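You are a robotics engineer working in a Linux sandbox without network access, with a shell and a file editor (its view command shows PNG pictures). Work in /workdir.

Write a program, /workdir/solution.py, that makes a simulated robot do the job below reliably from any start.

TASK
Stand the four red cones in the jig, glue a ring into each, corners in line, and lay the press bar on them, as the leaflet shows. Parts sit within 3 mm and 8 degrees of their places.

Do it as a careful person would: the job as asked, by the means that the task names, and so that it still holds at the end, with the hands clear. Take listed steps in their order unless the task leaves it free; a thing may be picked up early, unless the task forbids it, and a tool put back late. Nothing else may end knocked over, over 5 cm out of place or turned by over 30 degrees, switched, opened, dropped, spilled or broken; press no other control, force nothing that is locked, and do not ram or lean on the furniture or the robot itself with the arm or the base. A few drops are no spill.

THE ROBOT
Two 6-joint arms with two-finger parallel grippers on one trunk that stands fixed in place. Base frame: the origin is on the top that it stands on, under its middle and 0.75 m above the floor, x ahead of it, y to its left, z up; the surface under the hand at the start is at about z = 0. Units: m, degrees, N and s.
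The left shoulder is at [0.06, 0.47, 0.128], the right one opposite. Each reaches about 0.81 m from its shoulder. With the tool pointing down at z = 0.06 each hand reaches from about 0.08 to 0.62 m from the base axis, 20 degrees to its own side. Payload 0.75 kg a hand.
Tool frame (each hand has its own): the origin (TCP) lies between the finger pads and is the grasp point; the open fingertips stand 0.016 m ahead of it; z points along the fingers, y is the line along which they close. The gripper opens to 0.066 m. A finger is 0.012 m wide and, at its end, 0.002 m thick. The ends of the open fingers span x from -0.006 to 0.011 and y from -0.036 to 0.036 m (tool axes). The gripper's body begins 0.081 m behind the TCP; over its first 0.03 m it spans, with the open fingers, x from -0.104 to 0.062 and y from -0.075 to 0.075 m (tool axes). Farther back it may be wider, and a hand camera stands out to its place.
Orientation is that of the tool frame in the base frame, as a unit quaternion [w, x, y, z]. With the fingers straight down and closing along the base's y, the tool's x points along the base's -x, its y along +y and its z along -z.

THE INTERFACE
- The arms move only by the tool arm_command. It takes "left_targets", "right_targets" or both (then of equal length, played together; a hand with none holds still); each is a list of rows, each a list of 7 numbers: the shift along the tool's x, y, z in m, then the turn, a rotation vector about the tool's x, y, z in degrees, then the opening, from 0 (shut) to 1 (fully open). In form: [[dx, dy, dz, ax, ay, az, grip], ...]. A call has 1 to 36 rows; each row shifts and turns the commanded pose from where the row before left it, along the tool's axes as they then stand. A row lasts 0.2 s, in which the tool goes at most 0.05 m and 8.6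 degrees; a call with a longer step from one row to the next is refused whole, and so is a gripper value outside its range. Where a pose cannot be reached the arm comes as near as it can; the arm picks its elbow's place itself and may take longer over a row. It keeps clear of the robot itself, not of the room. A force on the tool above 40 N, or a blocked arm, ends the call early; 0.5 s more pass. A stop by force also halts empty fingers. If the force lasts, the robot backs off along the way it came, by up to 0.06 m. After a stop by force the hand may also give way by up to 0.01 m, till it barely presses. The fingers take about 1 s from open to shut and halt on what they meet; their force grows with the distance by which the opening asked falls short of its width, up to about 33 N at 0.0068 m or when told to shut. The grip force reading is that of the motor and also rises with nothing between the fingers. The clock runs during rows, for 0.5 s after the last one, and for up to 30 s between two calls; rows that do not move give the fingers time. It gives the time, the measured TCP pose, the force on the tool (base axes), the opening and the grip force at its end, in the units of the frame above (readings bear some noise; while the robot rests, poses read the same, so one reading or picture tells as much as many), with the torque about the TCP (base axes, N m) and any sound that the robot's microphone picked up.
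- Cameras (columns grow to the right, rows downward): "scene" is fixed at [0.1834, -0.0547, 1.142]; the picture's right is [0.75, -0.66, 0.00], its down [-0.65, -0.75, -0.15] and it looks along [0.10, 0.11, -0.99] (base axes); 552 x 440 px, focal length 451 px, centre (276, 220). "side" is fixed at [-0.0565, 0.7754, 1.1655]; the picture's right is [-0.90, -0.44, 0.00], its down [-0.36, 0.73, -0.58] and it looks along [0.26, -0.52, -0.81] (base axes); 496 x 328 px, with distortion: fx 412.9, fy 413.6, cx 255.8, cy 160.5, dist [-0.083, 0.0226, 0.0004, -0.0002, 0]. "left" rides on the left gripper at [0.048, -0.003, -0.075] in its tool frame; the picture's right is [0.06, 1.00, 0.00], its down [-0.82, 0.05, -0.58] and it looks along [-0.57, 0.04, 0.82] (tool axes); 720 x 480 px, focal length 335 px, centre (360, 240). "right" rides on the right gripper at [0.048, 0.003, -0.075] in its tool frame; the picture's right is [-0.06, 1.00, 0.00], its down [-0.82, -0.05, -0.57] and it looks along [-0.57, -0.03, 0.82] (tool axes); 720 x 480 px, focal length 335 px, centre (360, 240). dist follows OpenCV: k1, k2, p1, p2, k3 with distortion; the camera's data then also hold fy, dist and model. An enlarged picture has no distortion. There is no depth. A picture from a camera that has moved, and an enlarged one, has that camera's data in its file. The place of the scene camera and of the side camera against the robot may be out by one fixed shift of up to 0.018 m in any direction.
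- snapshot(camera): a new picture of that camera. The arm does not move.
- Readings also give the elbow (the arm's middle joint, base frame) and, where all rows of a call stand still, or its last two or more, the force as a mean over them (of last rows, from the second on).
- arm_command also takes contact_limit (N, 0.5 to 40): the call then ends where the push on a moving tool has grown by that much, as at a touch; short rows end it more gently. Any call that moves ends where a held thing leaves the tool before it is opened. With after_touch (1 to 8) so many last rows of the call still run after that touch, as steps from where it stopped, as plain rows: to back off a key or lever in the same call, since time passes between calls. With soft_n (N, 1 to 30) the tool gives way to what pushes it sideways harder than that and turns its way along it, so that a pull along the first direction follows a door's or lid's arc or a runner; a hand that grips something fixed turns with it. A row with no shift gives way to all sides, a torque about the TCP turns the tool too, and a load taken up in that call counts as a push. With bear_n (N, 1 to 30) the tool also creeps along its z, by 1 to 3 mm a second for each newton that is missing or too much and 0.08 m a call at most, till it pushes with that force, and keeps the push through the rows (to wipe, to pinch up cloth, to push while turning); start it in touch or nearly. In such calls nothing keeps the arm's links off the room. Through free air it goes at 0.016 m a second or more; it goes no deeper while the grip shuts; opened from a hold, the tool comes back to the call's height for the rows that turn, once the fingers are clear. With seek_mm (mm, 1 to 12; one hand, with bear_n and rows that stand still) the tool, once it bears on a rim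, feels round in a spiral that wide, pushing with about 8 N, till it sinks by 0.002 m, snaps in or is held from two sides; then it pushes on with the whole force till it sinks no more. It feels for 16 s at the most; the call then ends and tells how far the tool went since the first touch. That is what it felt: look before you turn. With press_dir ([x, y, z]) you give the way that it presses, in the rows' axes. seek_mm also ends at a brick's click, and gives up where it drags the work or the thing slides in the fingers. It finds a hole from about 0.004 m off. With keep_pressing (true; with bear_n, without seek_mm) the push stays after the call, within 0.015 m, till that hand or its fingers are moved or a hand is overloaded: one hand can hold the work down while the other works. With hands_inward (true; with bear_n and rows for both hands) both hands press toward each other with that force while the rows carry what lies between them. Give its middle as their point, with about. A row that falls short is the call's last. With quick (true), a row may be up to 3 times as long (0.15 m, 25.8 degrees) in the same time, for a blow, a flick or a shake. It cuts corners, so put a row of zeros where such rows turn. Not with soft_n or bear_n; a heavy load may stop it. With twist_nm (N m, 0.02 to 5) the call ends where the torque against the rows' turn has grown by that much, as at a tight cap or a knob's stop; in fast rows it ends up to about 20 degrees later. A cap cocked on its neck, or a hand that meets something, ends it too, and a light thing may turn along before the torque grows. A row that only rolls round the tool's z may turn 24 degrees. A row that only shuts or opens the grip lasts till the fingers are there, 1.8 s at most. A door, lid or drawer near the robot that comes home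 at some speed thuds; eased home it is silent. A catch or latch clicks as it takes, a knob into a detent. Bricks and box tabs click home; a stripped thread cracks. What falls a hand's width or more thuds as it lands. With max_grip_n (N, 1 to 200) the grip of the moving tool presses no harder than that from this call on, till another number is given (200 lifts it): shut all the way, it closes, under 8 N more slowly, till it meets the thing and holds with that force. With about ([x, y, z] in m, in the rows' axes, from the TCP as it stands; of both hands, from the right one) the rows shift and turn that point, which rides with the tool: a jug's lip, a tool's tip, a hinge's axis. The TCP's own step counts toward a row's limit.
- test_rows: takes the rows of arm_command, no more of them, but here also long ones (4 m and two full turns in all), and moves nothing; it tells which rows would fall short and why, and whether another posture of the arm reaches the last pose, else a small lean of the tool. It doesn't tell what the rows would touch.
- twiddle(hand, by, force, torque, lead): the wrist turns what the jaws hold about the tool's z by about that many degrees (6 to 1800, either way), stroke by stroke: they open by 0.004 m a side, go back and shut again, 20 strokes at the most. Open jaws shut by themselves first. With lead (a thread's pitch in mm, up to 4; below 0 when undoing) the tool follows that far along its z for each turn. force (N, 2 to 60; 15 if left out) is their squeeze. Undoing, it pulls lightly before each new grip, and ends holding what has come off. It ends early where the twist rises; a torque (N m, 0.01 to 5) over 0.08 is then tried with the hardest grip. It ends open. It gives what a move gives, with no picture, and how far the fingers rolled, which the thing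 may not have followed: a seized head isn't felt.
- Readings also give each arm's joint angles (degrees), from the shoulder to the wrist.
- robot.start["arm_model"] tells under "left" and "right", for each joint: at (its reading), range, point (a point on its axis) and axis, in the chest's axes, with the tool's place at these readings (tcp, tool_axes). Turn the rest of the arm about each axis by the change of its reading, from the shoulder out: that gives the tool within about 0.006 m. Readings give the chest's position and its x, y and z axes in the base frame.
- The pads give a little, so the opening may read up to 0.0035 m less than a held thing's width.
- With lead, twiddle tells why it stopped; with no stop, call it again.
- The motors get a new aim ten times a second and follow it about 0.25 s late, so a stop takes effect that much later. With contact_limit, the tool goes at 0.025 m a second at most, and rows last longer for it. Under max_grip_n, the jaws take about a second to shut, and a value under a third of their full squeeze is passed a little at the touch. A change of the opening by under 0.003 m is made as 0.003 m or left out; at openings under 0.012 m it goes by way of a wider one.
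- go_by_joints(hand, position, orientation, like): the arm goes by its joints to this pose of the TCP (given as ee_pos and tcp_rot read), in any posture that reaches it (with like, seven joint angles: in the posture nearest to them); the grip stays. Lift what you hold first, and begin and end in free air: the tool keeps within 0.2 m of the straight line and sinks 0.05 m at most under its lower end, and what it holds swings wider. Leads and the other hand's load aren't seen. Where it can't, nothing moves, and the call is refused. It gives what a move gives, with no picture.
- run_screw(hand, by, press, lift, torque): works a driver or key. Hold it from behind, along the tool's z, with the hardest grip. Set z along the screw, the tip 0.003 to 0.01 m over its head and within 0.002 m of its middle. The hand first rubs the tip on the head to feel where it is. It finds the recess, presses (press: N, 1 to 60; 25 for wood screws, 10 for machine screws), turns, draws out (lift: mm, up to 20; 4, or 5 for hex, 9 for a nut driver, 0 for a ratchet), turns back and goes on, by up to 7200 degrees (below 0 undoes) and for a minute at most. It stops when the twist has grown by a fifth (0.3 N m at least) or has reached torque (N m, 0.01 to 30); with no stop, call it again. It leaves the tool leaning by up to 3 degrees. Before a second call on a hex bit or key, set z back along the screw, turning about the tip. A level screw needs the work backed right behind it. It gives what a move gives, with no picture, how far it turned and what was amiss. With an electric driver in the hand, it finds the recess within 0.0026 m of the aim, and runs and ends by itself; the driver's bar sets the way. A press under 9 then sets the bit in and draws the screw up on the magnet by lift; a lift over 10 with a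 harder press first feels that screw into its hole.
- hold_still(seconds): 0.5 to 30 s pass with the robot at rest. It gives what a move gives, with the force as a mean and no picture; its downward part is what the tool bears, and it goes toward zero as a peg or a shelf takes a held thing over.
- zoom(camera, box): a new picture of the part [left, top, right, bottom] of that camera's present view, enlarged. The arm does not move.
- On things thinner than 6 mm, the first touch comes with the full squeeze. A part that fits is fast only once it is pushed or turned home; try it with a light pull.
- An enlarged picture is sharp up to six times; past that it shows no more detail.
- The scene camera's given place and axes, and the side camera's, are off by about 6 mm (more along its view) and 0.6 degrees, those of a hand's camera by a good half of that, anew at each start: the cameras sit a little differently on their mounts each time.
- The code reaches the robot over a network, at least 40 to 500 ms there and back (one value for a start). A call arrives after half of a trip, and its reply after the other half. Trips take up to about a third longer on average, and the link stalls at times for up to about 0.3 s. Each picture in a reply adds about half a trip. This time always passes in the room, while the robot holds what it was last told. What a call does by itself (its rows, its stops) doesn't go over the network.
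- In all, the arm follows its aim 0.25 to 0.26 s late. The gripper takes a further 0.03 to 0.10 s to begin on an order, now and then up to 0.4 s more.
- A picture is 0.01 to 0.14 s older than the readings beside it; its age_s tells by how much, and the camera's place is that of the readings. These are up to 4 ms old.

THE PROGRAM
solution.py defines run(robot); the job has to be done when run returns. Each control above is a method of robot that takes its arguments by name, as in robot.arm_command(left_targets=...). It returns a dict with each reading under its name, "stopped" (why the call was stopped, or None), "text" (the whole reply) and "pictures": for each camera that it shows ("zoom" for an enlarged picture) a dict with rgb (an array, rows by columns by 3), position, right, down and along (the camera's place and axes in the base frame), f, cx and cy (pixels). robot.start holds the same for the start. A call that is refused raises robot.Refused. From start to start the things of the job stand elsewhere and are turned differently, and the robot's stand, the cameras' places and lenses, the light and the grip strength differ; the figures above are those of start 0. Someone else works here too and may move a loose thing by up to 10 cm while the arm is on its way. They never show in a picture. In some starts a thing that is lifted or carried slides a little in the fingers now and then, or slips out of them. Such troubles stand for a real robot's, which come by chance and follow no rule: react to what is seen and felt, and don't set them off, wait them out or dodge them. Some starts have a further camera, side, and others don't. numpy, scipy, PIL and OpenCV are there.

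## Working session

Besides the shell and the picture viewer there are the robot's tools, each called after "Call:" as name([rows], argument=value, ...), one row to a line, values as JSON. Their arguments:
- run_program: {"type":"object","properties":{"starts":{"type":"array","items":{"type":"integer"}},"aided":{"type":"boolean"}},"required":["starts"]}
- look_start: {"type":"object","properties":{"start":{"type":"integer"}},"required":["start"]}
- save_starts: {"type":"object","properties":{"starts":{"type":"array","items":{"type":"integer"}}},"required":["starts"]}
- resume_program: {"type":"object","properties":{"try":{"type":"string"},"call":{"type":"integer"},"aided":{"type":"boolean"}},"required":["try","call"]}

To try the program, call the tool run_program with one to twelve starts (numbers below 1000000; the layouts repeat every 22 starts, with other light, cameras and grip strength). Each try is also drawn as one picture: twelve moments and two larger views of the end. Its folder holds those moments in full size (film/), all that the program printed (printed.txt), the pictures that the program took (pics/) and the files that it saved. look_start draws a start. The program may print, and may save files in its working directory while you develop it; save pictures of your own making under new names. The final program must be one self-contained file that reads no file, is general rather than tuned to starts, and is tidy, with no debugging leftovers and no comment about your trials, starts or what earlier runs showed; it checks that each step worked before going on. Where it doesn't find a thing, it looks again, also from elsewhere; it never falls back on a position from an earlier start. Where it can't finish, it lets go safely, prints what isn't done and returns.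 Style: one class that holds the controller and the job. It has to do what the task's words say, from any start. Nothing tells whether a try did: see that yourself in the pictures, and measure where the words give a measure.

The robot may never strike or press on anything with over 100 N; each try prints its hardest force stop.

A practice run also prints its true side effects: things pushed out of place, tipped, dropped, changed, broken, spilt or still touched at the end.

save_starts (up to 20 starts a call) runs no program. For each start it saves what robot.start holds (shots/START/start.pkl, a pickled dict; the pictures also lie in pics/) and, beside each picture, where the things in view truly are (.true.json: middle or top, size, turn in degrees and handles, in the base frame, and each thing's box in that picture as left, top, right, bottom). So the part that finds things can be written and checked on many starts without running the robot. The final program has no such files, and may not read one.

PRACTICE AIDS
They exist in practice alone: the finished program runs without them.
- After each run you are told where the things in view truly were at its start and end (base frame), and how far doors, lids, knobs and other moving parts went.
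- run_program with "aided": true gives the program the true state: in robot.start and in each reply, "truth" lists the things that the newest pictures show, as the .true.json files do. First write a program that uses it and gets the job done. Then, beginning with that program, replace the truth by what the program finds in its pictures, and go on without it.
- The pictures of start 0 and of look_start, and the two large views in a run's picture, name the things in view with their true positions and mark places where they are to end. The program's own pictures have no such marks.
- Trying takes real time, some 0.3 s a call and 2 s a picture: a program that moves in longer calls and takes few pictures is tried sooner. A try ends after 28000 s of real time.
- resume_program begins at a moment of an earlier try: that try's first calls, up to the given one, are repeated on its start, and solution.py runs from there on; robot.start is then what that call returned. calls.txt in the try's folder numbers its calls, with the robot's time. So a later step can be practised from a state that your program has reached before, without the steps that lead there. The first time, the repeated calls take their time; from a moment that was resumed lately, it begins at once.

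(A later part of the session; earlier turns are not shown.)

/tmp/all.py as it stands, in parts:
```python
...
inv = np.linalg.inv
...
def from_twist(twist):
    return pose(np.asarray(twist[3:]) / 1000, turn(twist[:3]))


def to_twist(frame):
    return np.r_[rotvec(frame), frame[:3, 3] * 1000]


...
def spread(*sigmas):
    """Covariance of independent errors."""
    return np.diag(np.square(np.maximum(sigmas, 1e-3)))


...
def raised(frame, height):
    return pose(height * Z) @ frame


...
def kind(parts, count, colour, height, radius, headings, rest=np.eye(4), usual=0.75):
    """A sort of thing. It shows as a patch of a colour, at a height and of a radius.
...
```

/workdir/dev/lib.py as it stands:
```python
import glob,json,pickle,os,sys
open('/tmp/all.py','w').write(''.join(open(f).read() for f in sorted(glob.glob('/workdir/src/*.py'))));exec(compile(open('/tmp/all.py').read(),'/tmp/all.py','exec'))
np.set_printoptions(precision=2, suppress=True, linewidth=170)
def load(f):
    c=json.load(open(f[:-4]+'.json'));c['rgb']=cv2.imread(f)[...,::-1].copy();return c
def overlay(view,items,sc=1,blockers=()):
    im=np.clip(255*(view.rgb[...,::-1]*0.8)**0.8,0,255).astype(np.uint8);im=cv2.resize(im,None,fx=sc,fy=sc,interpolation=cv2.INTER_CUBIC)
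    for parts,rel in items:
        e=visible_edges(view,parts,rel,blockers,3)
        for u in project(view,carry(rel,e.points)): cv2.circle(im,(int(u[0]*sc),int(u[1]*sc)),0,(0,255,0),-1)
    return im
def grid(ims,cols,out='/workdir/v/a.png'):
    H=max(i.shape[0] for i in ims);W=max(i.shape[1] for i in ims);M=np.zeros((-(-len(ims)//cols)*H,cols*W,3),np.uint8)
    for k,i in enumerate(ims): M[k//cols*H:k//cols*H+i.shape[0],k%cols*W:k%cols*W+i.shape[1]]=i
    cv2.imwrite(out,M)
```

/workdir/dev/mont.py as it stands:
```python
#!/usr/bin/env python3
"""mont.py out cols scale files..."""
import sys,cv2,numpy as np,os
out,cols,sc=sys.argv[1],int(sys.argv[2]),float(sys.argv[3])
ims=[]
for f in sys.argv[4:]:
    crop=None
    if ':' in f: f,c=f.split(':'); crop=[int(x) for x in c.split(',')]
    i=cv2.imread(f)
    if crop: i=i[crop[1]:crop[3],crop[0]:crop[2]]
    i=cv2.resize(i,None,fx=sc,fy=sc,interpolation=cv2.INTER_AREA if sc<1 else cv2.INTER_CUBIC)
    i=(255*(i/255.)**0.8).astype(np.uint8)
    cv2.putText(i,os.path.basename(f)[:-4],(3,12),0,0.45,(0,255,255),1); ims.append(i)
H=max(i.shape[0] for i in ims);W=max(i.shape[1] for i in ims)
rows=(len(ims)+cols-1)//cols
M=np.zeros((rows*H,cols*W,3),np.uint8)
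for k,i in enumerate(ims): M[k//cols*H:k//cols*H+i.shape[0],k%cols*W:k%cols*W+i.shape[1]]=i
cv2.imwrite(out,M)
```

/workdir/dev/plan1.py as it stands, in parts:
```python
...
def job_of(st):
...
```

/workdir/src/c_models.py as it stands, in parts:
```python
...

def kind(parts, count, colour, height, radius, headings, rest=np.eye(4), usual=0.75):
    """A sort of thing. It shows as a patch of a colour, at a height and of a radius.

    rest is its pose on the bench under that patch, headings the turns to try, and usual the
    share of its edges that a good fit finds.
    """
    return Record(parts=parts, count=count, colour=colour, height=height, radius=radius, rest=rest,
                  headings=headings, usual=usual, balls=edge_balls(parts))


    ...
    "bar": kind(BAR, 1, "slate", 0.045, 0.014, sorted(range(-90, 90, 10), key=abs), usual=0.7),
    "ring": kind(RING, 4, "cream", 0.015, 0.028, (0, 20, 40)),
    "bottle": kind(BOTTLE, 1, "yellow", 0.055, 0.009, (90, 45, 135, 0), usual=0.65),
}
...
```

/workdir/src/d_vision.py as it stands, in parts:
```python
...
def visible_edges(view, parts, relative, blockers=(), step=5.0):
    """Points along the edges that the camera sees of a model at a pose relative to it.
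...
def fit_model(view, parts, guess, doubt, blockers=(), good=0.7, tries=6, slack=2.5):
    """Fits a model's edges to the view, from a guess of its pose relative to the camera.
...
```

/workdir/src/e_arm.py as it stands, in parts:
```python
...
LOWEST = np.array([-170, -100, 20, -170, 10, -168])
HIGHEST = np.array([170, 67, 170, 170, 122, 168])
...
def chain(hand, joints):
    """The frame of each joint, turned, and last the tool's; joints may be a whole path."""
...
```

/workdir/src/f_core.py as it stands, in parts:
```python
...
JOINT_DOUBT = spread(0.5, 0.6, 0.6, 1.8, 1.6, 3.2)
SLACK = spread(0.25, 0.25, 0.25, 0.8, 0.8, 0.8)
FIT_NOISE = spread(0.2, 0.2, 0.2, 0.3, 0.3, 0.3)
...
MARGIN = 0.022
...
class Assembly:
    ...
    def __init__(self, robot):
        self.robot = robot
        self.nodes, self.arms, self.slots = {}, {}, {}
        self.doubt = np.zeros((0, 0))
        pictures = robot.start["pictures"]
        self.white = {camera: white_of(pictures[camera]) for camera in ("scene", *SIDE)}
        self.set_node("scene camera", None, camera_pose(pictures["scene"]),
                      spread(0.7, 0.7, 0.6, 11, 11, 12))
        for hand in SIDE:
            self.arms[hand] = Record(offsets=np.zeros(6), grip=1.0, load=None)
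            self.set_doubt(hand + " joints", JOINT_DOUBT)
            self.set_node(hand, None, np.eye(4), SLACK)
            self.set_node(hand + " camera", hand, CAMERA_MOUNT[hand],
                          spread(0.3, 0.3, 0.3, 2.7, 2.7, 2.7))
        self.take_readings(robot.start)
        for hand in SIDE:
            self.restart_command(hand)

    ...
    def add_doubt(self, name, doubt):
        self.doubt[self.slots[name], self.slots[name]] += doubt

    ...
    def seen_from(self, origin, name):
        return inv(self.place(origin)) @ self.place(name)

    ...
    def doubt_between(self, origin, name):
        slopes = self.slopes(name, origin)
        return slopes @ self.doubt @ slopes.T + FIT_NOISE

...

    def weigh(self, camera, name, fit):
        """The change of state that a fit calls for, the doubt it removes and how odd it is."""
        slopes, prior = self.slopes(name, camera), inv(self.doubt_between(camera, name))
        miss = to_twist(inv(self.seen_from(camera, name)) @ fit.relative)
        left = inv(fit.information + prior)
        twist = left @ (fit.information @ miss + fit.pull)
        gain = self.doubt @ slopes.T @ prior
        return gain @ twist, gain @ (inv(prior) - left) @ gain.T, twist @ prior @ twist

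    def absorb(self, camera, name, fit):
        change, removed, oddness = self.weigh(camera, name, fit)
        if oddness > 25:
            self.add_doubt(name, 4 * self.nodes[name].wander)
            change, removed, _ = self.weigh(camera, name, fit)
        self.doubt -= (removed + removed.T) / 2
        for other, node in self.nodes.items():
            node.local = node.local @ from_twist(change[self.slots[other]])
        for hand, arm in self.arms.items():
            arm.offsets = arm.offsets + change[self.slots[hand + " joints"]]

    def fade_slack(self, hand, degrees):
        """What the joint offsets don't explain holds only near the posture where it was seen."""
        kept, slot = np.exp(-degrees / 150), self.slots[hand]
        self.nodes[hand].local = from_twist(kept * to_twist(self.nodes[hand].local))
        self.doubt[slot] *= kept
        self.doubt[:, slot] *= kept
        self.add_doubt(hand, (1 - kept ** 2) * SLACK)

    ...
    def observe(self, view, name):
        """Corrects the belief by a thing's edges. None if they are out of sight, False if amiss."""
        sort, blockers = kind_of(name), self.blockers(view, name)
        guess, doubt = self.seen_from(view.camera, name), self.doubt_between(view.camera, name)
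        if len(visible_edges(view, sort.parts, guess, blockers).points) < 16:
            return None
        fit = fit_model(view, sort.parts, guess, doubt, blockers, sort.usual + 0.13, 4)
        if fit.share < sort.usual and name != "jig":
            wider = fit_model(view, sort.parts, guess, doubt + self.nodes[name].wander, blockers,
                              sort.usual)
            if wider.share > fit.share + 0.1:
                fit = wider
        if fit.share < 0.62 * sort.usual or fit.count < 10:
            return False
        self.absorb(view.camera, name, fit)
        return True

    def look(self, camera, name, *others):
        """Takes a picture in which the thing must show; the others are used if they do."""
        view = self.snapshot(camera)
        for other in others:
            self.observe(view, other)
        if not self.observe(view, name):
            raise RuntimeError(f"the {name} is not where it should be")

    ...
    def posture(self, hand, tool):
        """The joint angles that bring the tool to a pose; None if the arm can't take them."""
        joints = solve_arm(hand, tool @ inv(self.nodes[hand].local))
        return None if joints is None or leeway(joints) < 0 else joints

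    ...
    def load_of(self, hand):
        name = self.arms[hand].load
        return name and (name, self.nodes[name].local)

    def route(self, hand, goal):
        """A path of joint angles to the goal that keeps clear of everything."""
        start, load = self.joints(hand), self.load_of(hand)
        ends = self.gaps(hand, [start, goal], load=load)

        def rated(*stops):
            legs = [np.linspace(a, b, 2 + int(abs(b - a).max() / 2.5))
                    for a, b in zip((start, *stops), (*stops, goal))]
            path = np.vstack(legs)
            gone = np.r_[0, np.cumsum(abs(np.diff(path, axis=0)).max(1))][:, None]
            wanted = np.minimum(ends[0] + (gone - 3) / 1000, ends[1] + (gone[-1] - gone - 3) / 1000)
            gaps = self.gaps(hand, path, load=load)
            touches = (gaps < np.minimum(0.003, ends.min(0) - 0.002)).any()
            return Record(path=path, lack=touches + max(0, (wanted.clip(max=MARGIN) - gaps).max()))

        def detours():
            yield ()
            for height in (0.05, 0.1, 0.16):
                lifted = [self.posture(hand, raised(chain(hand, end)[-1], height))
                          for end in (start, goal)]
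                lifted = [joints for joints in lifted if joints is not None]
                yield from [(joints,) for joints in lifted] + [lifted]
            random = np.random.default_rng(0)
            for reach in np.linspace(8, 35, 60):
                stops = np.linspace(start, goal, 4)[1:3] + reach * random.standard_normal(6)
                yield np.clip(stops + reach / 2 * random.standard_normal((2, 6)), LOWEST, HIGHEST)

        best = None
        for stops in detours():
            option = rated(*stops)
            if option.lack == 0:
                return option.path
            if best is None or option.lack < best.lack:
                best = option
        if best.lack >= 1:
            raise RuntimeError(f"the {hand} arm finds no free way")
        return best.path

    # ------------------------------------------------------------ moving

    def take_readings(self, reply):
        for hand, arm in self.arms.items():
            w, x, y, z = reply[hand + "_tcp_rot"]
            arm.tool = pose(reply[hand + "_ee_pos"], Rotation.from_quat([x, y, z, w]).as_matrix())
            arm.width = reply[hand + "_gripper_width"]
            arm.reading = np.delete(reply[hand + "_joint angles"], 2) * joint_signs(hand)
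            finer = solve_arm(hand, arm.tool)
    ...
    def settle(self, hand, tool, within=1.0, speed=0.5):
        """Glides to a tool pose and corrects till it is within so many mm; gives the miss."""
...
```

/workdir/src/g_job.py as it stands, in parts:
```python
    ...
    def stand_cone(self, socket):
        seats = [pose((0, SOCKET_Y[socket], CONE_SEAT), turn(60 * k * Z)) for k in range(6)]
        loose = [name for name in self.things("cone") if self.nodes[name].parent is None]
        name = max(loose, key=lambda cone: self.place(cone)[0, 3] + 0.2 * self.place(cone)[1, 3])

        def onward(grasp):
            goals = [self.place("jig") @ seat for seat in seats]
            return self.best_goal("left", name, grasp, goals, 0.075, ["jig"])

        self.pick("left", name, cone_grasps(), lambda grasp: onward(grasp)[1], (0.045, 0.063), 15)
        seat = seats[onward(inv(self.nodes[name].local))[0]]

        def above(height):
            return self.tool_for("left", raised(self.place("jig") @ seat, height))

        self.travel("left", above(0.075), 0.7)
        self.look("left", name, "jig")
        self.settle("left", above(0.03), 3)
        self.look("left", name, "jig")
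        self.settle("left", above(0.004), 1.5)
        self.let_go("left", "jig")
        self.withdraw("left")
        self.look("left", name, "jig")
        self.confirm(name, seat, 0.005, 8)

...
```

```bash
cd /workdir && cut -c1-200 runs/012_start4/log.txt | grep -v -e creep -e TEXT -e spot | sed -n 14,150p
```

```text
[18 7s]  fit scene ring 1 sh 0.98 n 57 odd 0 d [-0.  -0.  -0.1  0.6 -0.7  0.6] local  truth err [ 8.87 13.56  0.  ] yaw 22.0 tilt 0
[18 7s]  fit scene ring 2 sh 0.95 n 57 odd 0 d [-0.   0.   0.2  0.2 -0.2  0.4] local  truth err [12.75 13.94  0.01] yaw -94.0 tilt 0
[18 7s]  fit scene ring 3 sh 0.93 n 56 odd 0 d [-0.   0.   0.2 -0.1 -0.3  0.4] local  truth err [ 9.62 15.66  0.  ] yaw 12.0 tilt 0
[18 7s]  fit scene ring 4 sh 0.92 n 55 odd 0 d [-0.   0.  -0.3  0.2 -0.5  0.3] local  truth err [10.39 14.97  0.  ] yaw 41.0 tilt 0
[19 7s]  fit scene bottle sh 0.82 n 68 odd 0 d [-0.  -0.   1.6  0.5  0.6 -0. ] local  truth err [10.17 11.97 -0.  ] yaw -122.0 tilt 0
[19 7s] CHECKPOINT 019_survey call 19
   offsets {'left': array([-0.,  0.,  0.,  0., -0.,  0.]), 'right': array([-0.,  0., -0.,  0., -0.,  0.])}
[19 7s]  route 21 gap 60 cpu 0.0
[20 23s] r q [ 50.  -5.  94.  -3.  96. -19.] dq [ 49.8  16.2  12.1  -1.8 -15.9 -19.9] e [ 0.38  0.81 -0.86 -0.82  0.34  1.04] flip [ 0  1  1 -1 -1  0] mm [2.7 2.1 0. ] w 65.9
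[21 23s]  fit right jig sh 0.82 n 386 odd 4 d [ 1.4 -1.  -2.4  0.9 -2.2  5.6] local  
[21 23s]  fit right cone 1 sh 0.59 n 29 odd 0 d [-0.1 -0.   0.1 -0.9  0.2 -0.9] local  truth err [ 6.14  4.45 -0.26] yaw 95.0 tilt 71
[21 23s]  fit right cone 2 sh 0.68 n 26 odd 4 d [ 0.3 -0.3  0.2 -2.  -0.2  2. ] local  truth err [ 5.43  1.68 -0.24] yaw 84.0 tilt 71
[21 23s]  fit right bar sh 0.85 n 223 odd 1 d [-0.   0.1  0.  -0.7  0.2 -0.4] local  truth err [-1.67 -1.18 -0.  ] yaw -96.0 tilt 0
[21 23s]  fit right bottle sh 0.66 n 69 odd 0 d [-0.   0.  -1.4  0.1 -0.2  0. ] local  truth err [-6.16 -2.38 -0.  ] yaw -122.0 tilt 0
[21 23s]  route 23 gap 42 cpu 0.0
[22 30s] r q [ 22.  -5. 105.  14. 101.  32.] dq [-27.7   0.1  11.1  16.3   3.1  54.1] e [-0.48 -0.05 -0.2   0.39 -0.03 -0.55] flip [-1  0  0  1  1  1] mm [ 1.5 -0.3  1.3] w 65.9
[23 30s]  fit right jig sh 0.72 n 180 odd 2 d [-0.5 -0.2  0.2  0.2 -1.9 -2.6] local  
[23 30s]  fit right bar sh 0.77 n 23 odd 0 d [-0.  -0.   0.  -0.1  0.4  0. ] local  truth err [-2.51 -0.69 -0.01] yaw -96.0 tilt 0
[23 30s]  fit right ring 3 sh 0.97 n 31 odd 0 d [ 0.  -0.   0.1  0.1 -0.2 -0.1] local  truth err [-6.82  2.58  0.  ] yaw 12.0 tilt 0
[23 30s]  fit right ring 4 sh 1.00 n 48 odd 0 d [-0.   0.  -0.  -0.1  0.   0.1] local  truth err [-6.27  1.62  0.02] yaw 41.0 tilt 0
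[23 30s]  fit right bottle sh 0.78 n 72 odd 1 d [ 0.   0.   1.1  0.5 -0.   0.1] local  truth err [-5.5  -1.39  0.01] yaw -122.0 tilt 0
[23 30s]  route 14 gap 57 cpu 0.0
[24 34s] r q [  0. -22.  82.   0. 112.   0.] dq [-21.8 -16.8 -22.8 -14.   10.9 -31.7] e [ 0.11 -0.31  0.21  0.46  0.1   0.01] flip [ 0 -1 -1 -1  0 -1] mm [-1.9  1.9  0.2] w 65.9
[24 34s]  route 24 gap 60 cpu 0.0
[25 38s] l q [-57.   0.  88.   2.  97.  14.] dq [-57.   21.4   6.6   1.6 -15.2  13.6] e [-0.55  1.12 -0.67  0.73  0.14 -0.07] flip [-1  1  0  0  0  0] mm [ 1.5 -3.7 -3.2] w 65.9
[26 38s]  fit left  jig sh 0.92 n 424 odd 8 d [ 0.3 -2.1 -4.4 -6.3 -4.6 -1.3] local  
[26 38s]  fit left  cone 1 sh 0.83 n 58 odd 4 d [-0.1  0.  -0.1  0.7 -1.5 -0.7] local  truth err [-3.09  1.19 -0.27] yaw 95.0 tilt 71
[26 38s]  fit left  cone 2 sh 0.97 n 137 odd 4 d [ 0.   0.  -0.2  1.7 -0.8  0.5] local  truth err [-2.02  2.08 -0.22] yaw 84.0 tilt 71
[26 38s]  fit left  bar sh 0.83 n 182 odd 1 d [ 0.  -0.1  0.   0.3  0.   0.2] local  truth err [-4.98  0.09 -0.  ] yaw -96.0 tilt 0
[26 38s]  fit left  ring 4 sh 1.00 n 19 odd 2 d [ 0.1 -0.1  0.   0.3  0.2 -1.5] local  truth err [-6.39  1.09 -0.09] yaw 41.0 tilt 0
[26 38s]  fit left  bottle sh 0.85 n 17 odd 18 d [ 0.1  0.1  6.9 -0.3  3.1  0.6] local  truth err [-7.86 -0.33  0.18] yaw -122.0 tilt 0
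[26 38s]  route 22 gap 48 cpu 0.0
[27 44s] l q [-32.  -1. 100. -17. 100. -42.] dq [ 24.9  -0.4  11.4 -16.4   1.2 -50.7] e [ 0.04 -0.38 -0.16 -0.1   0.07  0.12] flip [ 1 -1  0 -1  1 -1] mm [-0.1 -0.1  2.7] w 65.9
[28 44s]  fit left  jig sh 0.88 n 182 odd 4 d [ 0.2 -0.3 -0.  -0.3 -0.5 -1.1] local  
[28 44s]  fit left  cone 1 sh 0.88 n 123 odd 2 d [ 0.  -0.  -0.   0.5 -0.9 -0.1] local  truth err [-2.59  0.83 -0.33] yaw 95.0 tilt 71
[28 44s]  fit left  cone 2 sh 0.97 n 120 odd 3 d [ 0.   0.  -0.   0.5 -0.6 -0.1] local  truth err [-1.2   1.01 -0.31] yaw 84.0 tilt 71
[28 44s]  fit left  cone 3 sh 0.91 n 111 odd 0 d [-0.   0.  -0.   0.3 -0.1 -0. ] local  truth err [-0.38  2.37 -0.35] yaw 93.0 tilt 71
[28 44s]  fit left  cone 4 sh 0.91 n 30 odd 0 d [ 0.   0.  -0.  -0.1 -0.1 -0.2] local  truth err [-1.5   2.37 -0.23] yaw 86.0 tilt 71
[28 44s]  fit left  bar sh 0.80 n 39 odd 0 d [ 0. -0. -0.  0. -0.  0.] local  truth err [-4.2  -0.97  0.02] yaw -96.0 tilt 0
[28 44s]  route 18 gap 57 cpu 0.0
[29 48s] l q [  0. -22.  83.  -1. 112.  -0.] dq [ 31.3 -21.3 -17.2  16.7  12.   41.3] e [ 0.42 -0.38  0.92 -0.86 -0.17 -0.15] flip [ 0  0 -1  1  0  1] mm [-1.9 -1.1 -3. ] w 65.9
[29 48s] == stand_cone [0]
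[29 48s] == pick ['left', 'cone 3', 15]
[29 48s]  route 17 gap 21 cpu 0.0
[30 52s] l q [-10.  16.  94.  -2.  83. -11.] dq [-10.1  38.2  11.7  -1.9 -29.3 -11.3] e [-0.19  0.57 -0.83  0.36  0.36  0.37] flip [-1  1  1 -1 -1 -1] mm [ 2.8 -0.5 -0.1] w 65.9
[31 52s]  fit left  cone 3 sh 0.90 n 197 odd 11 d [-0.2  0.4  0.  -2.4 -1.5 -3.3] local  truth err [-0.77 -0.27 -0.23] yaw 93.0 tilt 71
[32 54s] l q [-10.  17. 101.  -3.  75. -12.] dq [-0.3  0.7  7.5 -0.7 -7.8 -0.6] e [-0.14 -0.01  0.2   0.12 -0.15 -0.19] flip [0 0 0 0 0 0] mm [-0.8 -0.3 -0.8] w 65.9
[33 54s]  fit left  cone 3 sh 0.90 n 247 odd 1 d [-0.   0.   0.1 -0.2 -0.2  0.1] local  truth err [-0.62 -0.44 -0.22] yaw 93.0 tilt 71
[34 57s] l q [-11.  19. 105.  -3.  69. -12.] dq [-0.1  1.9  3.7 -0.3 -5.6  0.2] e [ 0.07 -0.01 -0.22 -0.01  0.1  -0.07] flip [0 0 0 0 0 1] mm [1.1 0.2 0.9] w 65.9
[35 58s] l q [-11.  19. 105.  -3.  69. -12.] dq [-0.1  0.   0.2  0.  -0.1  0.1] e [ 0.05  0.01 -0.01 -0.02 -0.11 -0.08] flip [0 0 0 0 0 0] mm [ 0.5  0.2 -0.1] w 65.9
[36 58s]  fit left  cone 3 sh 0.89 n 333 odd 3 d [-0.  -0.   0.1 -0.3 -0.3  0.4] local  truth err [-0.33 -0.65 -0.22] yaw 93.0 tilt 71
[37 61s] grip left 0 {'max_grip_n': 15} 0.0546 13.3
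[38 63s] l q [-11.  17. 103.  -3.  74. -12.] dq [-0.  -3.  -2.   0.1  5.  -0.3] e [ 0.02  0.44 -0.02 -0.04  0.06 -0.01] flip [ 0 -1 -1  1  1 -1] mm [-0.6  0.1 -2.6] w 54.6
[39 63s]  fit left  cone 3 sh 0.93 n 284 odd 0 d [ 0.1 -0.6  0.4 -0.6 -0.3 -0.6] local [  -0.6 -122.6    0.2  -31.8    0.3  -14.9] truth err [-0.64 -0.84  0.16] yaw 93.0 tilt 72
[39 63s]  route 44 gap 27 cpu 0.1
[41 73s] l q [-75.  36.  67.  32.  24. -37.] dq [-64.5  19.8 -36.4  34.8 -50.2 -25.2] e [ 0.2  -0.2   0.5   0.39  0.15  0.17] flip [ 1  1  1  0 -1  0] mm [ 2.5  2.8 -1.7] w 54.4
[42 73s]  fit left  jig sh 0.46 n 30 odd 8 d [-0.3  0.4 -0.7 -5.6 -1.5 -0.2] local  
[42 73s]  fit left  cone 3 sh 0.96 n 293 odd 0 d [ 0.1  0.  -0.1  0.1 -0.1  0. ] local [  -0.5 -122.7    0.4  -31.9    0.2  -14.8] truth err [ 2.81 -1.34 -2.8 ] yaw 30.0 tilt 1
[43 76s] l q [-75.  39.  71.  42.  18. -49.] dq [ -0.5   2.7   4.    9.8  -6.2 -11.4] e [ 0.    0.07 -0.17  0.86  0.54 -0.68] flip [-1  0  0  0  0  0] mm [1.8 0.7 0.1] w 54.4
[44 76s]  fit left  jig sh 0.58 n 64 odd 25 d [ 0.2  0.  -0.   2.8  3.3  1. ] local  
[44 76s]  fit left  cone 3 sh 0.94 n 262 odd 0 d [ 0.  0. -0.  0. -0.  0.] local [  -0.5 -122.7    0.3  -31.9    0.1  -14.6] truth err [ 1.22 -5.55 -2.65] yaw 29.0 tilt 1
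[45 79s] l q [-75.  41.  72.  49.  15. -55.] dq [ 0.4  1.6  2.3  7.3 -3.3 -7.6] e [ 0.38  0.   -0.43 -1.3  -0.44  1.67] flip [1 0 0 0 0 0] mm [ 3.1 -1.1  3.2] w 54.2
[46 82s] l q [-75.  41.  73.  50.  15. -57.] dq [-0.4  0.   0.4  1.4  0.5 -1.8] e [ 0.17  0.    0.35  0.1  -0.09 -0.49] flip [-1  0  0  0  1  0] mm [ 1.4  1.8 -2.5] w 51.8
[47 83s] l q [-75.  41.  73.  49.  15. -56.] dq [-0.2  0.  -0.4 -0.1  0.1  0.5] e [ 0.12  0.01  0.15 -0.95  0.25  1.  ] flip [ 0  0 -1 -1  0  1] mm [ 1.1  1.7 -2.3] w 51.4
[48 84s] l q [-75.  41.  73.  52.  15. -59.] dq [-0.1 -0.  -0.2  1.  -0.2 -1. ] e [-0.04  0.06  0.05  2.15  0.24 -2.14] flip [ 0  0  0  1 -1 -1] mm [ 1.3  0.4 -0.1] w 51.4
[49 85s] l q [-75.  41.  73.  51.  15. -58.] dq [ 0.  -0.  -0.1 -2.1 -0.2  2.1] e [ 0.08  0.08  0.02  1.07 -0.14 -0.92] flip [ 0  0  0 -1  0  1] mm [ 1.3 -0.  -0.2] w 51.4
[50 87s] grip left 0.066 {} 0.0659 0.2
[51 89s] l q [-76.  35.  81.  56.  14. -63.] dq [-0.8 -7.   8.9  7.2 -0.6 -7.8] e [-0.23  0.5  -0.35 -0.34 -0.04  0.54] flip [ 0 -1  1  1  0 -1] mm [-2.4 -2.  -3.2] w 65.9
[52 89s]  fit left  jig sh 0.47 n 90 odd 6 d [ 0.5 -0.2 -0.   1.3  1.2  0.9] local  
[52 89s]  fit left  cone 3 sh 0.78 n 105 odd 12 d [ 0.8 -1.4  2.7  0.4  3.3 -6. ] local [  -0.5   -2.1  -57.2    3.4 -148.5  114.5] truth err [ 0.35 -1.34 -2.2 ] yaw 31.0 tilt 0
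[52 89s] CHECKPOINT 052_stand_cone call 52
   offsets {'left': array([ 0.9 ,  0.5 , -1.16, -2.21,  1.9 , -4.14]), 'right': array([-0.54, -0.11,  0.19, -0.24,  1.81, -3.07])}
[52 89s] == stand_cone [1]
[52 89s] == pick ['left', 'cone 2', 15]
[52 89s]  route 58 gap 5 cpu 0.4
[54 104s] l q [-28.  11.  99.  -0.  69. -22.] dq [ 48.6 -23.1  18.2 -56.3  55.4  42.5] e [-0.5  -0.67  0.02  0.13 -0.64 -0.94] flip [ 1  1  0 -1  0  1] mm [ 0.7 -3.8  4.6] w 65.9
[55 104s]  fit left  cone 2 sh 0.99 n 199 odd 1 d [-0.2  0.1  0.2  0.4  0.3 -0.1] local  truth err [ 0.45 -0.69 -0.34] yaw 84.0 tilt 71
[56 106s] l q [-28.  15. 104.  -0.  62. -21.] dq [ 0.3  4.1  4.2  0.1 -7.2  0.2] e [ 0.05 -0.26 -0.03 -0.06  0.26  0.08] flip [0 0 0 1 0 0] mm [-0.3  0.3  2. ] w 65.9
[57 106s]  fit left  cone 2 sh 1.00 n 276 odd 2 d [ 0.   0.1  0.2 -0.1 -0.5 -0. ] local  truth err [ 0.57 -0.88 -0.32] yaw 84.0 tilt 71
[58 109s] l q [-28.  18. 105.  -0.  57. -21.] dq [-0.2  3.5  2.2  0.2 -5.4 -0.3] e [ 0.26  0.11 -0.35 -0.25  0.46  0.27] flip [-1  0  0  0  0 -1] mm [0.9 0.8 0.7] w 65.9
[59 110s] l q [-28.  18. 106.   0.  56. -22.] dq [-0.3 -0.1  0.4  0.2 -0.5 -0.3] e [ 0.11  0.07  0.34  0.26 -0.5  -0.2 ] flip [ 0 -1  0  0  0  0] mm [ 0.2  1.6 -2. ] w 65.9
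[60 111s] l q [-28.  18. 106.   0.  57. -22.] dq [-0.1 -0.1 -0.3 -0.3  0.5  0.2] e [-0.1   0.14  0.09  0.1   0.27 -0.08] flip [ 0  0 -1 -1  1  1] mm [-1.7  0.4 -1.3] w 65.9
[61 112s] l q [-28.  18. 106.  -0.  57. -22.] dq [ 0.1 -0.1 -0.1 -0.1 -0.3  0.1] e [-0.2  -0.01 -0.1  -0.18  0.25  0.1 ] flip [ 1  0  0  0 -1  0] mm [-1.1 -1.6  0.5] w 65.9
[62 114s] l q [-28.  18. 106.   0.  56. -22.] dq [ 0.2  0.   0.1  0.2 -0.3 -0.1] e [ 0.1  -0.23  0.13  0.09 -0.54 -0.12] flip [ 0  0  1  1  0 -1] mm [1.7 0.1 1. ] w 65.9
[63 114s]  fit left  cone 2 sh 0.99 n 358 odd 2 d [-0.   0.   0.1  0.2 -0.2 -0.4] local  truth err [ 0.46 -0.89 -0.33] yaw 84.0 tilt 71
[64 116s] l q [-28.  18. 106.   0.  56. -22.] dq [-0.2  0.3 -0.1 -0.   0.5 -0.1] e [ 0.02 -0.25  0.12  0.19  0.01  0.06] flip [-1  1 -1  0  1  0] mm [-0.   0.8  1.2] w 65.9
[65 117s] l q [-28.  18. 106.   0.  57. -22.] dq [-0.   0.2 -0.1 -0.2 -0.  -0.1] e [-0.09  0.13 -0.07 -0.08  0.36 -0.12] flip [ 0  0  0 -1  0  0] mm [-1.3 -0.3 -0.6] w 65.9
[66 118s] l q [-28.  18. 106.   0.  57. -21.] dq [ 0.1 -0.1  0.1  0.1 -0.4  0.1] e [ 0.    0.16 -0.2  -0.03  0.33  0.28] flip [ 1 -1  1  1 -1  1] mm [-0.2  0.  -0.3] w 65.9
[67 118s]  fit left  cone 2 sh 0.99 n 368 odd 1 d [-0.   0.   0.1 -0.   0.  -0.1] local  truth err [ 0.47 -0.9  -0.33] yaw 84.0 tilt 71
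[68 121s] grip left 0 {'max_grip_n': 15} 0.0557 13.4
[69 122s] l q [-28.  16. 104.   0.  61. -21.] dq [-0.  -2.9 -2.1 -0.   5.1  0. ] e [ 0.02  0.31  0.32 -0.08 -0.12 -0.02] flip [ 0  0 -1  0  1  0] mm [-1.7  0.8 -3.6] w 55.7
[70 122s]  fit left  cone 2 sh 0.99 n 293 odd 0 d [ 0.  -0.4  0.4 -0.5 -0.1 -0.3] local [  -0.8 -109.1    0.1  -33.4    0.3   -7.1] truth err [ 0.37 -1.12  0.16] yaw 84.0 tilt 72
[70 122s]  route 63 gap 25 cpu 0.1
[72 134s] l q [-51.  35.  77. -78.  65. 106.] dq [-22.6  19.6 -26.7 -78.5   3.8 128.2] e [-0.11 -0.29 -0.3   0.51 -0.27 -0.44] flip [-1  1  1 -1 -1  0] mm [ 0.1 -0.8  2.9] w 55.7
[73 134s]  fit left  jig sh 0.50 n 13 odd 2 d [-0.   0.1 -0.4 -1.3 -0.   0.1] local  
[73 134s]  fit left  cone 2 sh 0.97 n 286 odd 0 d [-0.  0.  0. -0.  0.  0.] local [  -0.9 -109.     0.1  -33.3    0.3   -7.2] truth err [-1.25 -4.32  0.6 ] yaw -30.0 tilt 1
[74 137s] l q [-50.  40.  79. -80.  64. 113.] dq [ 0.1  4.5  2.  -3.2 -0.2  7.1] e [ 0.11  0.17 -0.38  0.67 -0.03 -0.45] flip [1 0 0 0 0 0] mm [ 1.6  0.3 -1.3] w 55.7
[75 137s]  fit left  jig sh 0.49 n 61 odd 8 d [-0.2 -0.1 -0.1  1.8 -1.3  1.4] local  
[75 137s]  fit left  cone 2 sh 0.98 n 280 odd 0 d [-0.  0.  0.  0.  0.  0.] local [  -0.8 -109.     0.1  -33.3    0.2   -7.2] truth err [-2.13 -4.56 -0.92] yaw -31.0 tilt 2
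[76 140s] l q [-50.  42.  79. -83.  64. 117.] dq [-0.   2.6  0.5 -2.2 -0.3  4. ] e [ 0.06 -0.15  0.23 -0.5   0.1   0.24] flip [0 0 0 0 0 0] mm [0.2 0.2 1.7] w 55.5
[77 141s] l q [-50.  42.  79. -83.  64. 117.] dq [-0.1  0.1 -0.2  0.5 -0.1 -0.2] e [ 0.06  0.08 -0.09 -0.    0.21  0.08] flip [ 0  0 -1  1  0 -1] mm [ 0.2  0.3 -0. ] w 55.5
[78 143s] grip left 0.066 {} 0.0654 0.0
[79 145s] l q [-47.  40.  82. -81.  67. 118.] dq [ 3.6 -2.9  3.   1.6  3.   0.7] e [-0.16  0.25  0.07 -0.05 -0.34  0.3 ] flip [ 0 -1  1  0  1  1] mm [-0.7 -0.8 -3.2] w 65.4
[80 145s]  fit left  jig sh 0.48 n 119 odd 7 d [-0.1 -0.   0.1  0.6 -1.2 -1. ] local  
[80 145s]  fit left  cone 2 sh 0.97 n 181 odd 10 d [ 0.5 -0.1  1.5  1.9  1.  -5.7] local [   0.1   -0.6 -118.7   -0.2  -51.   115.5] truth err [-3.32 -3.34 -1.02] yaw -29.0 tilt 0
[80 145s] CHECKPOINT 080_stand_cone call 80
   offsets {'left': array([ 0.94,  0.43, -1.02, -2.19,  1.67, -4.09]), 'right': array([-0.58, -0.12,  0.19, -0.29,  1.82, -3.12])}
[80 145s] == stand_cone [2]
[80 145s] == pick ['left', 'cone 4', 15]
[80 145s]  route 67 gap 12 cpu 0.7
[81 154s] l q [-16.  -6. 123.  -4.  76.  -9.] dq [  31.6  -45.5   40.9   78.2    8.8 -127.3] e [-0.25 -0.79  0.29 -1.1   0.49  0.36] flip [-1  1  0  0 -1  0] mm [-4.1 -3.9  2.9] w 65.4
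[82 154s]  fit left  cone 4 sh 0.88 n 212 odd 3 d [-0.1  0.1 -0.1 -0.6 -1.4  0.2] local  truth err [ 0.44 -0.08 -0.15] yaw 86.0 tilt 71
[83 157s] l q [-16.  -3. 129.  -3.  67. -10.] dq [-0.5  3.7  5.6  0.7 -9.1 -0.8] e [ 0.03  0.27  0.03 -0.25 -0.44  0.19] flip [ 0  0  0  0  0 -1] mm [ 0.8 -0.9 -1.6] w 65.4
[84 157s]  fit left  cone 4 sh 0.89 n 238 odd 1 d [ 0.   0.   0.1 -0.1 -0.3 -0. ] local  truth err [ 0.46 -0.21 -0.13] yaw 86.0 tilt 71
[85 159s] l q [-16.   0. 133.  -3.  60. -10.] dq [-0.4  2.8  3.9  0.  -6.5 -0.2] e [ 0.19 -0.09 -0.08  0.32  0.3  -0.08] flip [0 0 0 0 0 0] mm [0.2 1.7 0.8] w 65.4
[86 161s] l q [-16.   0. 133.  -3.  60. -10.] dq [-0.2  0.1  0.1 -0.3 -0.3  0.1] e [ 0.04  0.07 -0.01 -0.15  0.23  0.17] flip [ 0  0  0 -1  0  1] mm [-0.8 -0.1 -0. ] w 65.4
[87 161s]  fit left  cone 4 sh 0.97 n 370 odd 1 d [-0.   0.   0.1 -0.  -0.3  0. ] local  truth err [ 0.46 -0.3  -0.12] yaw 86.0 tilt 71
[88 163s] grip left 0 {'max_grip_n': 15} 0.0544 13.0
[89 165s] l q [-17.  -4. 130.  -3.  67. -11.] dq [ 0.  -4.2 -2.4  0.2  6.5 -0.4] e [-0.14  0.08 -0.06  0.14  0.05 -0.7 ] flip [ 0 -1 -1  1  1 -1] mm [ 0.  -0.2 -0.1] w 54.4
[90 165s]  fit left  cone 4 sh 0.93 n 282 odd 0 d [ 0.  -0.8  0.3 -0.6 -0.5 -0. ] local [  -0.9 -122.8    0.3  -31.9    0.1  -14.6] truth err [-0.6  -0.11 -0.28] yaw 86.0 tilt 71
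[90 165s]  route 51 gap 25 cpu 0.1
[91 173s] l q [ -84.   24.   88.   61.   73. -105.] dq [-67.4  27.3 -41.7  64.1   5.9 -94.5] e [ 0.3   0.31 -0.35 -0.02  0.4   0.73] flip [ 0  1  1  0 -1  0] mm [ 2.8  1.  -0.4] w 54.2
[92 173s]  fit left  cone 4 sh 0.96 n 292 odd 0 d [ 0.1 -0.  -0.1  0.1 -0.1 -0. ] local [  -0.8 -122.8    0.3  -31.9    0.   -14.5] truth err [-0.75 -3.82 -0.2 ] yaw 89.0 tilt 1
[93 176s] l q [ -84.   27.   93.   64.   69. -112.] dq [-0.3  3.3  3.9  2.3 -3.8 -7.5] e [ 0.14 -0.05  0.42  0.36  0.04 -0.22] flip [0 0 0 0 0 0] mm [ 1.5  2.  -0.7] w 54.2
[94 176s]  fit left  jig sh 0.86 n 192 odd 7 d [ 0.1 -0.3  0.4  1.9 -0.7 -1. ] local  
[94 176s]  fit left  cone 4 sh 0.97 n 273 odd 0 d [ 0.  0. -0.  0. -0. -0.] local [  -0.7 -122.8    0.3  -31.9    0.1  -14.5] truth err [-1.77 -3.39  0.37] yaw 89.0 tilt 1
[95 179s] l q [ -84.   30.   93.   65.   68. -116.] dq [-0.1  3.2  0.3  1.1 -1.2 -3.7] e [ 0.11 -0.02  0.    0.16 -0.12 -0.27] flip [0 0 0 0 0 0] mm [ 1.  -0.2  0.3] w 54.2
[96 180s] grip left 0.066 {} 0.0659 0.0
[97 182s] l q [ -88.   28.   93.   63.   71. -115.] dq [-3.7 -2.3 -0.1 -2.3  3.9  0.8] e [ 0.06  0.01  0.17  0.14 -0.4   0.22] flip [ 0 -1 -1 -1  1  1] mm [ 0.3 -0.5 -1. ] w 65.9
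[98 182s]  fit left  jig sh 0.84 n 286 odd 7 d [-0.  -0.1 -0.   0.  -1.1 -0.2] local  
[98 182s]  fit left  cone 4 sh 0.97 n 165 odd 4 d [ 0.5 -0.8  0.2 -0.  -1.3 -3.9] local [  0.2  -0.8   0.3   1.1  49.4 117.1] truth err [-0.76 -2.94  0.74] yaw 90.0 tilt 0
[98 182s] CHECKPOINT 098_stand_cone call 98
   offsets {'left': array([ 0.91,  0.29, -0.83, -2.22,  1.52, -4.1 ]), 'right': array([-0.63, -0.14,  0.2 , -0.35,  1.82, -3.24])}
[98 182s] == stand_cone [3]
[98 182s] == pick ['left', 'cone 1', 15]
[98 182s] !! TROUBLE in pick the left arm finds no free way
[98 182s] !! TROUBLE in stand_cone the left arm finds no free way
```

```bash
cd /workdir && dev/mont.py v/a.png 2 1 runs/012_start4/o0{42,44,52,75,80,98}_left.jpg
```

```text
(no output)
```

View /workdir/v/a.png

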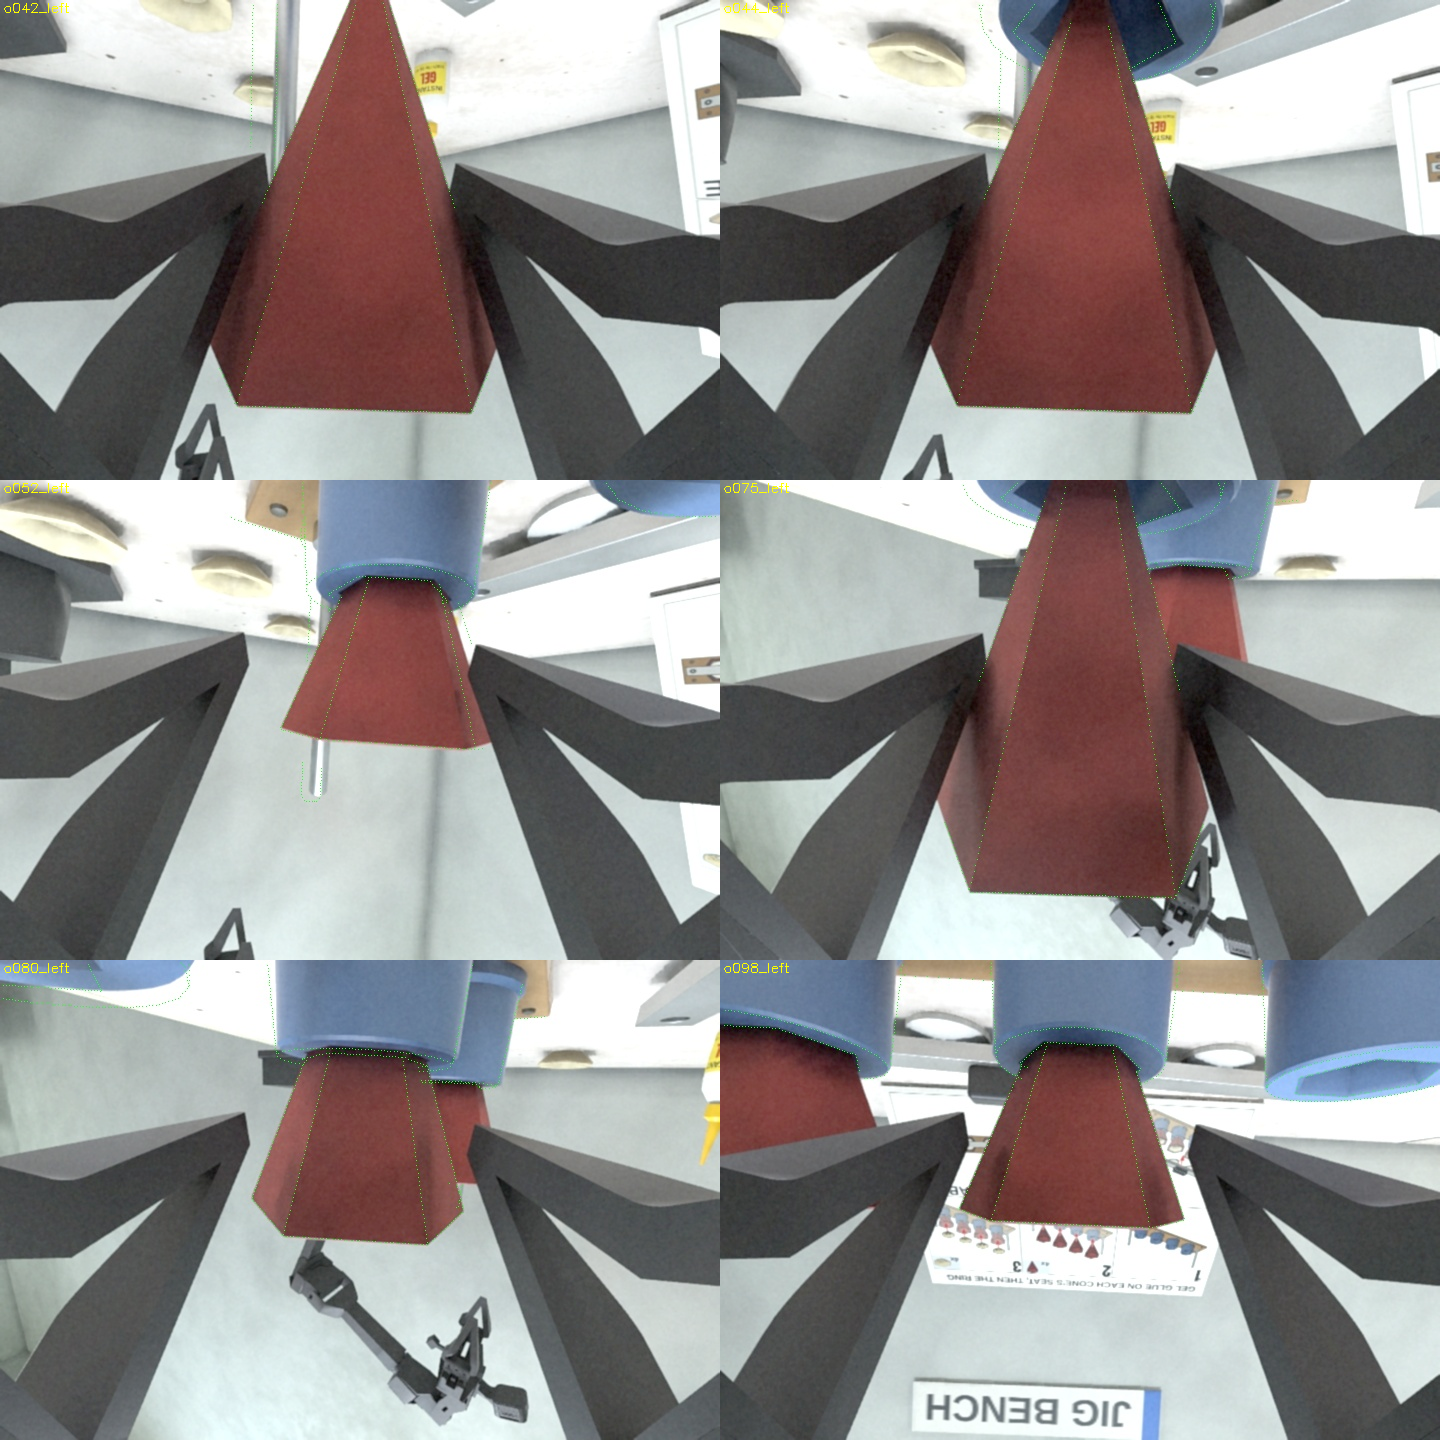

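```bash
cd /workdir && cat > dev/ed.py <<'E'
def sub(f,a,b,n=1):
    f=f if '/' in f else [x for x in __import__('glob').glob('/workdir/src/*.py') if x.split('/')[-1][0]==f][0]
    s=open(f).read(); assert s.count(a)>=1,(f,a); open(f,'w').write(s.replace(a,b) if n==0 else s.replace(a,b,n))
def cut(f,a,b,new):
    """replace from the start of a up to (not including) b"""
    f=f if '/' in f else [x for x in __import__('glob').glob('/workdir/src/*.py') if x.split('/')[-1][0]==f][0]
    s=open(f).read(); i=s.index(a); j=s.index(b,i+len(a)) if b else len(s); open(f,'w').write(s[:i]+new+s[j:])
E
python3 - <<'E'
exec(open('/workdir/dev/ed.py').read())
sub('f','SLACK = spread(0.25, 0.25, 0.25, 0.8, 0.8, 0.8)','SLACK = spread(0.5, 0.5, 0.5, 1.8, 1.8, 1.8)')
cut('f','    def weigh(self','    def fade_slack','''    def weigh(self, camera, name, fit):
        """The change of state that a fit calls for, the doubt it removes and how odd it is."""
        noise = FIT_NOISE * (max(0, 0.8 - fit.share) / 0.06) ** 2
        slopes, prior = self.slopes(name, camera), inv(self.doubt_between(camera, name) + noise)
        miss = to_twist(inv(self.seen_from(camera, name)) @ fit.relative)
        left = inv(fit.information + prior)
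        twist = left @ (fit.information @ miss + fit.pull)
        gain = self.doubt @ slopes.T @ prior
        return gain @ twist, gain @ (inv(prior) - left) @ gain.T, twist @ prior @ twist

    def absorb(self, camera, name, fit):
        change, removed, oddness = self.weigh(camera, name, fit)
        if oddness > 22:
            if name != "jig":
                self.add_doubt(name, 4 * self.nodes[name].wander)
            elif self.nodes[camera].parent:
                self.add_doubt(self.nodes[camera].parent, 4 * SLACK)
            change, removed, _ = self.weigh(camera, name, fit)
        self.doubt -= (removed + removed.T) / 2
        for other, node in self.nodes.items():
            node.local = node.local @ from_twist(change[self.slots[other]])
        for hand, arm in self.arms.items():
            arm.offsets = arm.offsets + change[self.slots[hand + " joints"]]

''')
cut('f','        if len(visible_edges(view, sort.parts, guess, blockers).points) < 16:','    def look(self','''        if (visible_edges(view, sort.parts, guess, blockers).colours != "any").sum() < sort.least:
            return None
        fit = fit_model(view, sort.parts, guess, 2 * doubt, blockers, sort.usual + 0.13, 6)
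        if fit.share < sort.usual + 0.05:
            doubt = 6 * doubt + (name != "jig") * self.nodes[name].wander
            wider = fit_model(view, sort.parts, guess, doubt, blockers, sort.usual + 0.05, 10)
            if wider.share > fit.share + 0.08 and wider.count > fit.count:
                fit = wider
        if fit.share < 0.72 * sort.usual or fit.count < 0.7 * sort.least:
            return False
        self.absorb(view.camera, name, fit)
        return True

''')
sub('c','''def kind(parts, count, colour, height, radius, headings, rest=np.eye(4), usual=0.75):''','''def kind(parts, count, colour, height, radius, headings, rest=np.eye(4), usual=0.75, least=30):''')
sub('c','''    share of its edges that a good fit finds.
''','''    share of its edges that a good fit finds. A view must show at least so many points of them.
''')
sub('c','usual=usual, balls','usual=usual, least=least, balls')
sub('c','usual=0.65)','usual=0.65, least=10)')
sub('c','(0, 20, 40))','(0, 20, 40), least=20)')
cut('f','    def route(self','    # ------------------------------------------------------------ moving','''    def route(self, hand, goal):
        """A path of joint angles to the goal that keeps clear of everything.

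        The straight way and ways over the top are tried first; the best is then bent at random.
        """
        start, load = self.joints(hand), self.load_of(hand)
        ends = self.gaps(hand, [start, goal], load=load)

        def rated(stops):
            path = np.vstack([np.linspace(a, b, 2 + int(abs(b - a).max() / 2))
                              for a, b in zip((start, *stops), (*stops, goal))])
            gone = np.r_[0, np.cumsum(abs(np.diff(path, axis=0)).max(1))][:, None]
            wanted = np.minimum(ends[0] + (gone - 3) / 1200, ends[1] + (gone[-1] - gone - 3) / 1200)
            gaps = self.gaps(hand, path, load=load)
            lack = (wanted.clip(max=MARGIN) - gaps).clip(min=0) * 1000
            touches = (gaps < np.minimum(0.004, ends.min(0) - 0.002)).any()
            return Record(stops=stops, path=path, touches=touches, clear=lack.max() < 2,
                          cost=(lack ** 2).sum() + 500 * touches + gone[-1, 0] / 2)

        def lifted(end, height):
            joints = self.posture(hand, raised(chain(hand, end)[-1], height))
            return end if joints is None else joints

        best = rated(np.linspace(start, goal, 6)[1:-1])
        for heights in itertools.product((0, 0.05, 0.11, 0.17), repeat=2):
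            if not best.clear:
                option = rated(np.linspace(*map(lifted, (start, goal), heights), 4))
                best = min(best, option, key=lambda way: way.cost)
        for trial in range(900):
            if best.clear and not best.touches or trial >= 300 and not best.touches:
                return best.path
            moved = self.random.random((4, 1)) < 0.4
            bend = moved * self.random.standard_normal(6) * self.random.choice((2, 5, 12))
            option = rated(np.clip(best.stops + bend, LOWEST, HIGHEST))
            best = min(best, option, key=lambda way: way.cost)
        raise RuntimeError(f"the {hand} arm finds no free way")

''')
sub('f','''        self.doubt = np.zeros((0, 0))
''','''        self.doubt = np.zeros((0, 0))
        self.random = np.random.default_rng(0)
''')
sub('g','self.settle("left", above(0.004), 1.5)','self.settle("left", above(0.005), 2.5)')
E
cat > dev/t1.py <<'E'
exec(open('/workdir/dev/plan1.py').read().split("if __name__")[0])
J=job_of(4); J.__dict__.update(pickle.load(open('runs/012_start4/cp_098_stand_cone.pkl','rb')))
for k in range(3):
    t=time.time();p=J.route('left',np.array([-34,2,115,-10,75,-33.]));print(time.time()-t,len(p),(J.gaps('left',p).min(1)*1e3).round())
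E
python3 dev/t1.py
```

```text
2.6301848888397217 71 [ 9.  6.  4. 12. 16. 16. 19. 22. 26. 30. 34. 39. 44. 50. 59. 60. 60. 60. 60. 60. 60. 60. 60. 60. 60. 60. 60. 60. 60. 60. 60. 60. 60. 60. 60. 60. 60. 60. 60. 60. 60. 60.
 60. 60. 60. 60. 60. 60. 59. 55. 55. 57. 59. 60. 60. 60. 60. 60. 60. 60. 60. 60. 60. 58. 45. 35. 27. 23. 23. 26. 23.]
2.701711416244507 78 [ 9.  7.  5.  4.  9. 19. 28. 32. 36. 41. 46. 50. 55. 60. 60. 60. 60. 60. 60. 60. 60. 60. 59. 55. 52. 49. 49. 49. 45. 40. 36. 34. 31. 28. 26. 27. 27. 29. 29. 29. 32. 34.
 37. 37. 34. 31. 28. 25. 22. 22. 22. 23. 25. 30. 35. 42. 49. 56. 60. 60. 60. 60. 60. 59. 49. 42. 39. 36. 33. 31. 31. 30. 30. 30. 32. 30. 29. 23.]
2.258326292037964 53 [ 9.  5.  5. 14. 13. 12. 11. 11. 24. 38. 51. 52. 47. 43. 37. 31. 24. 20. 20. 23. 26. 30. 30. 40. 47. 44. 42. 41. 44. 50. 57. 57. 59. 60. 60. 60. 60. 60. 60. 60. 60. 60.
 60. 60. 60. 60. 60. 58. 51. 44. 37. 30. 23.]
```

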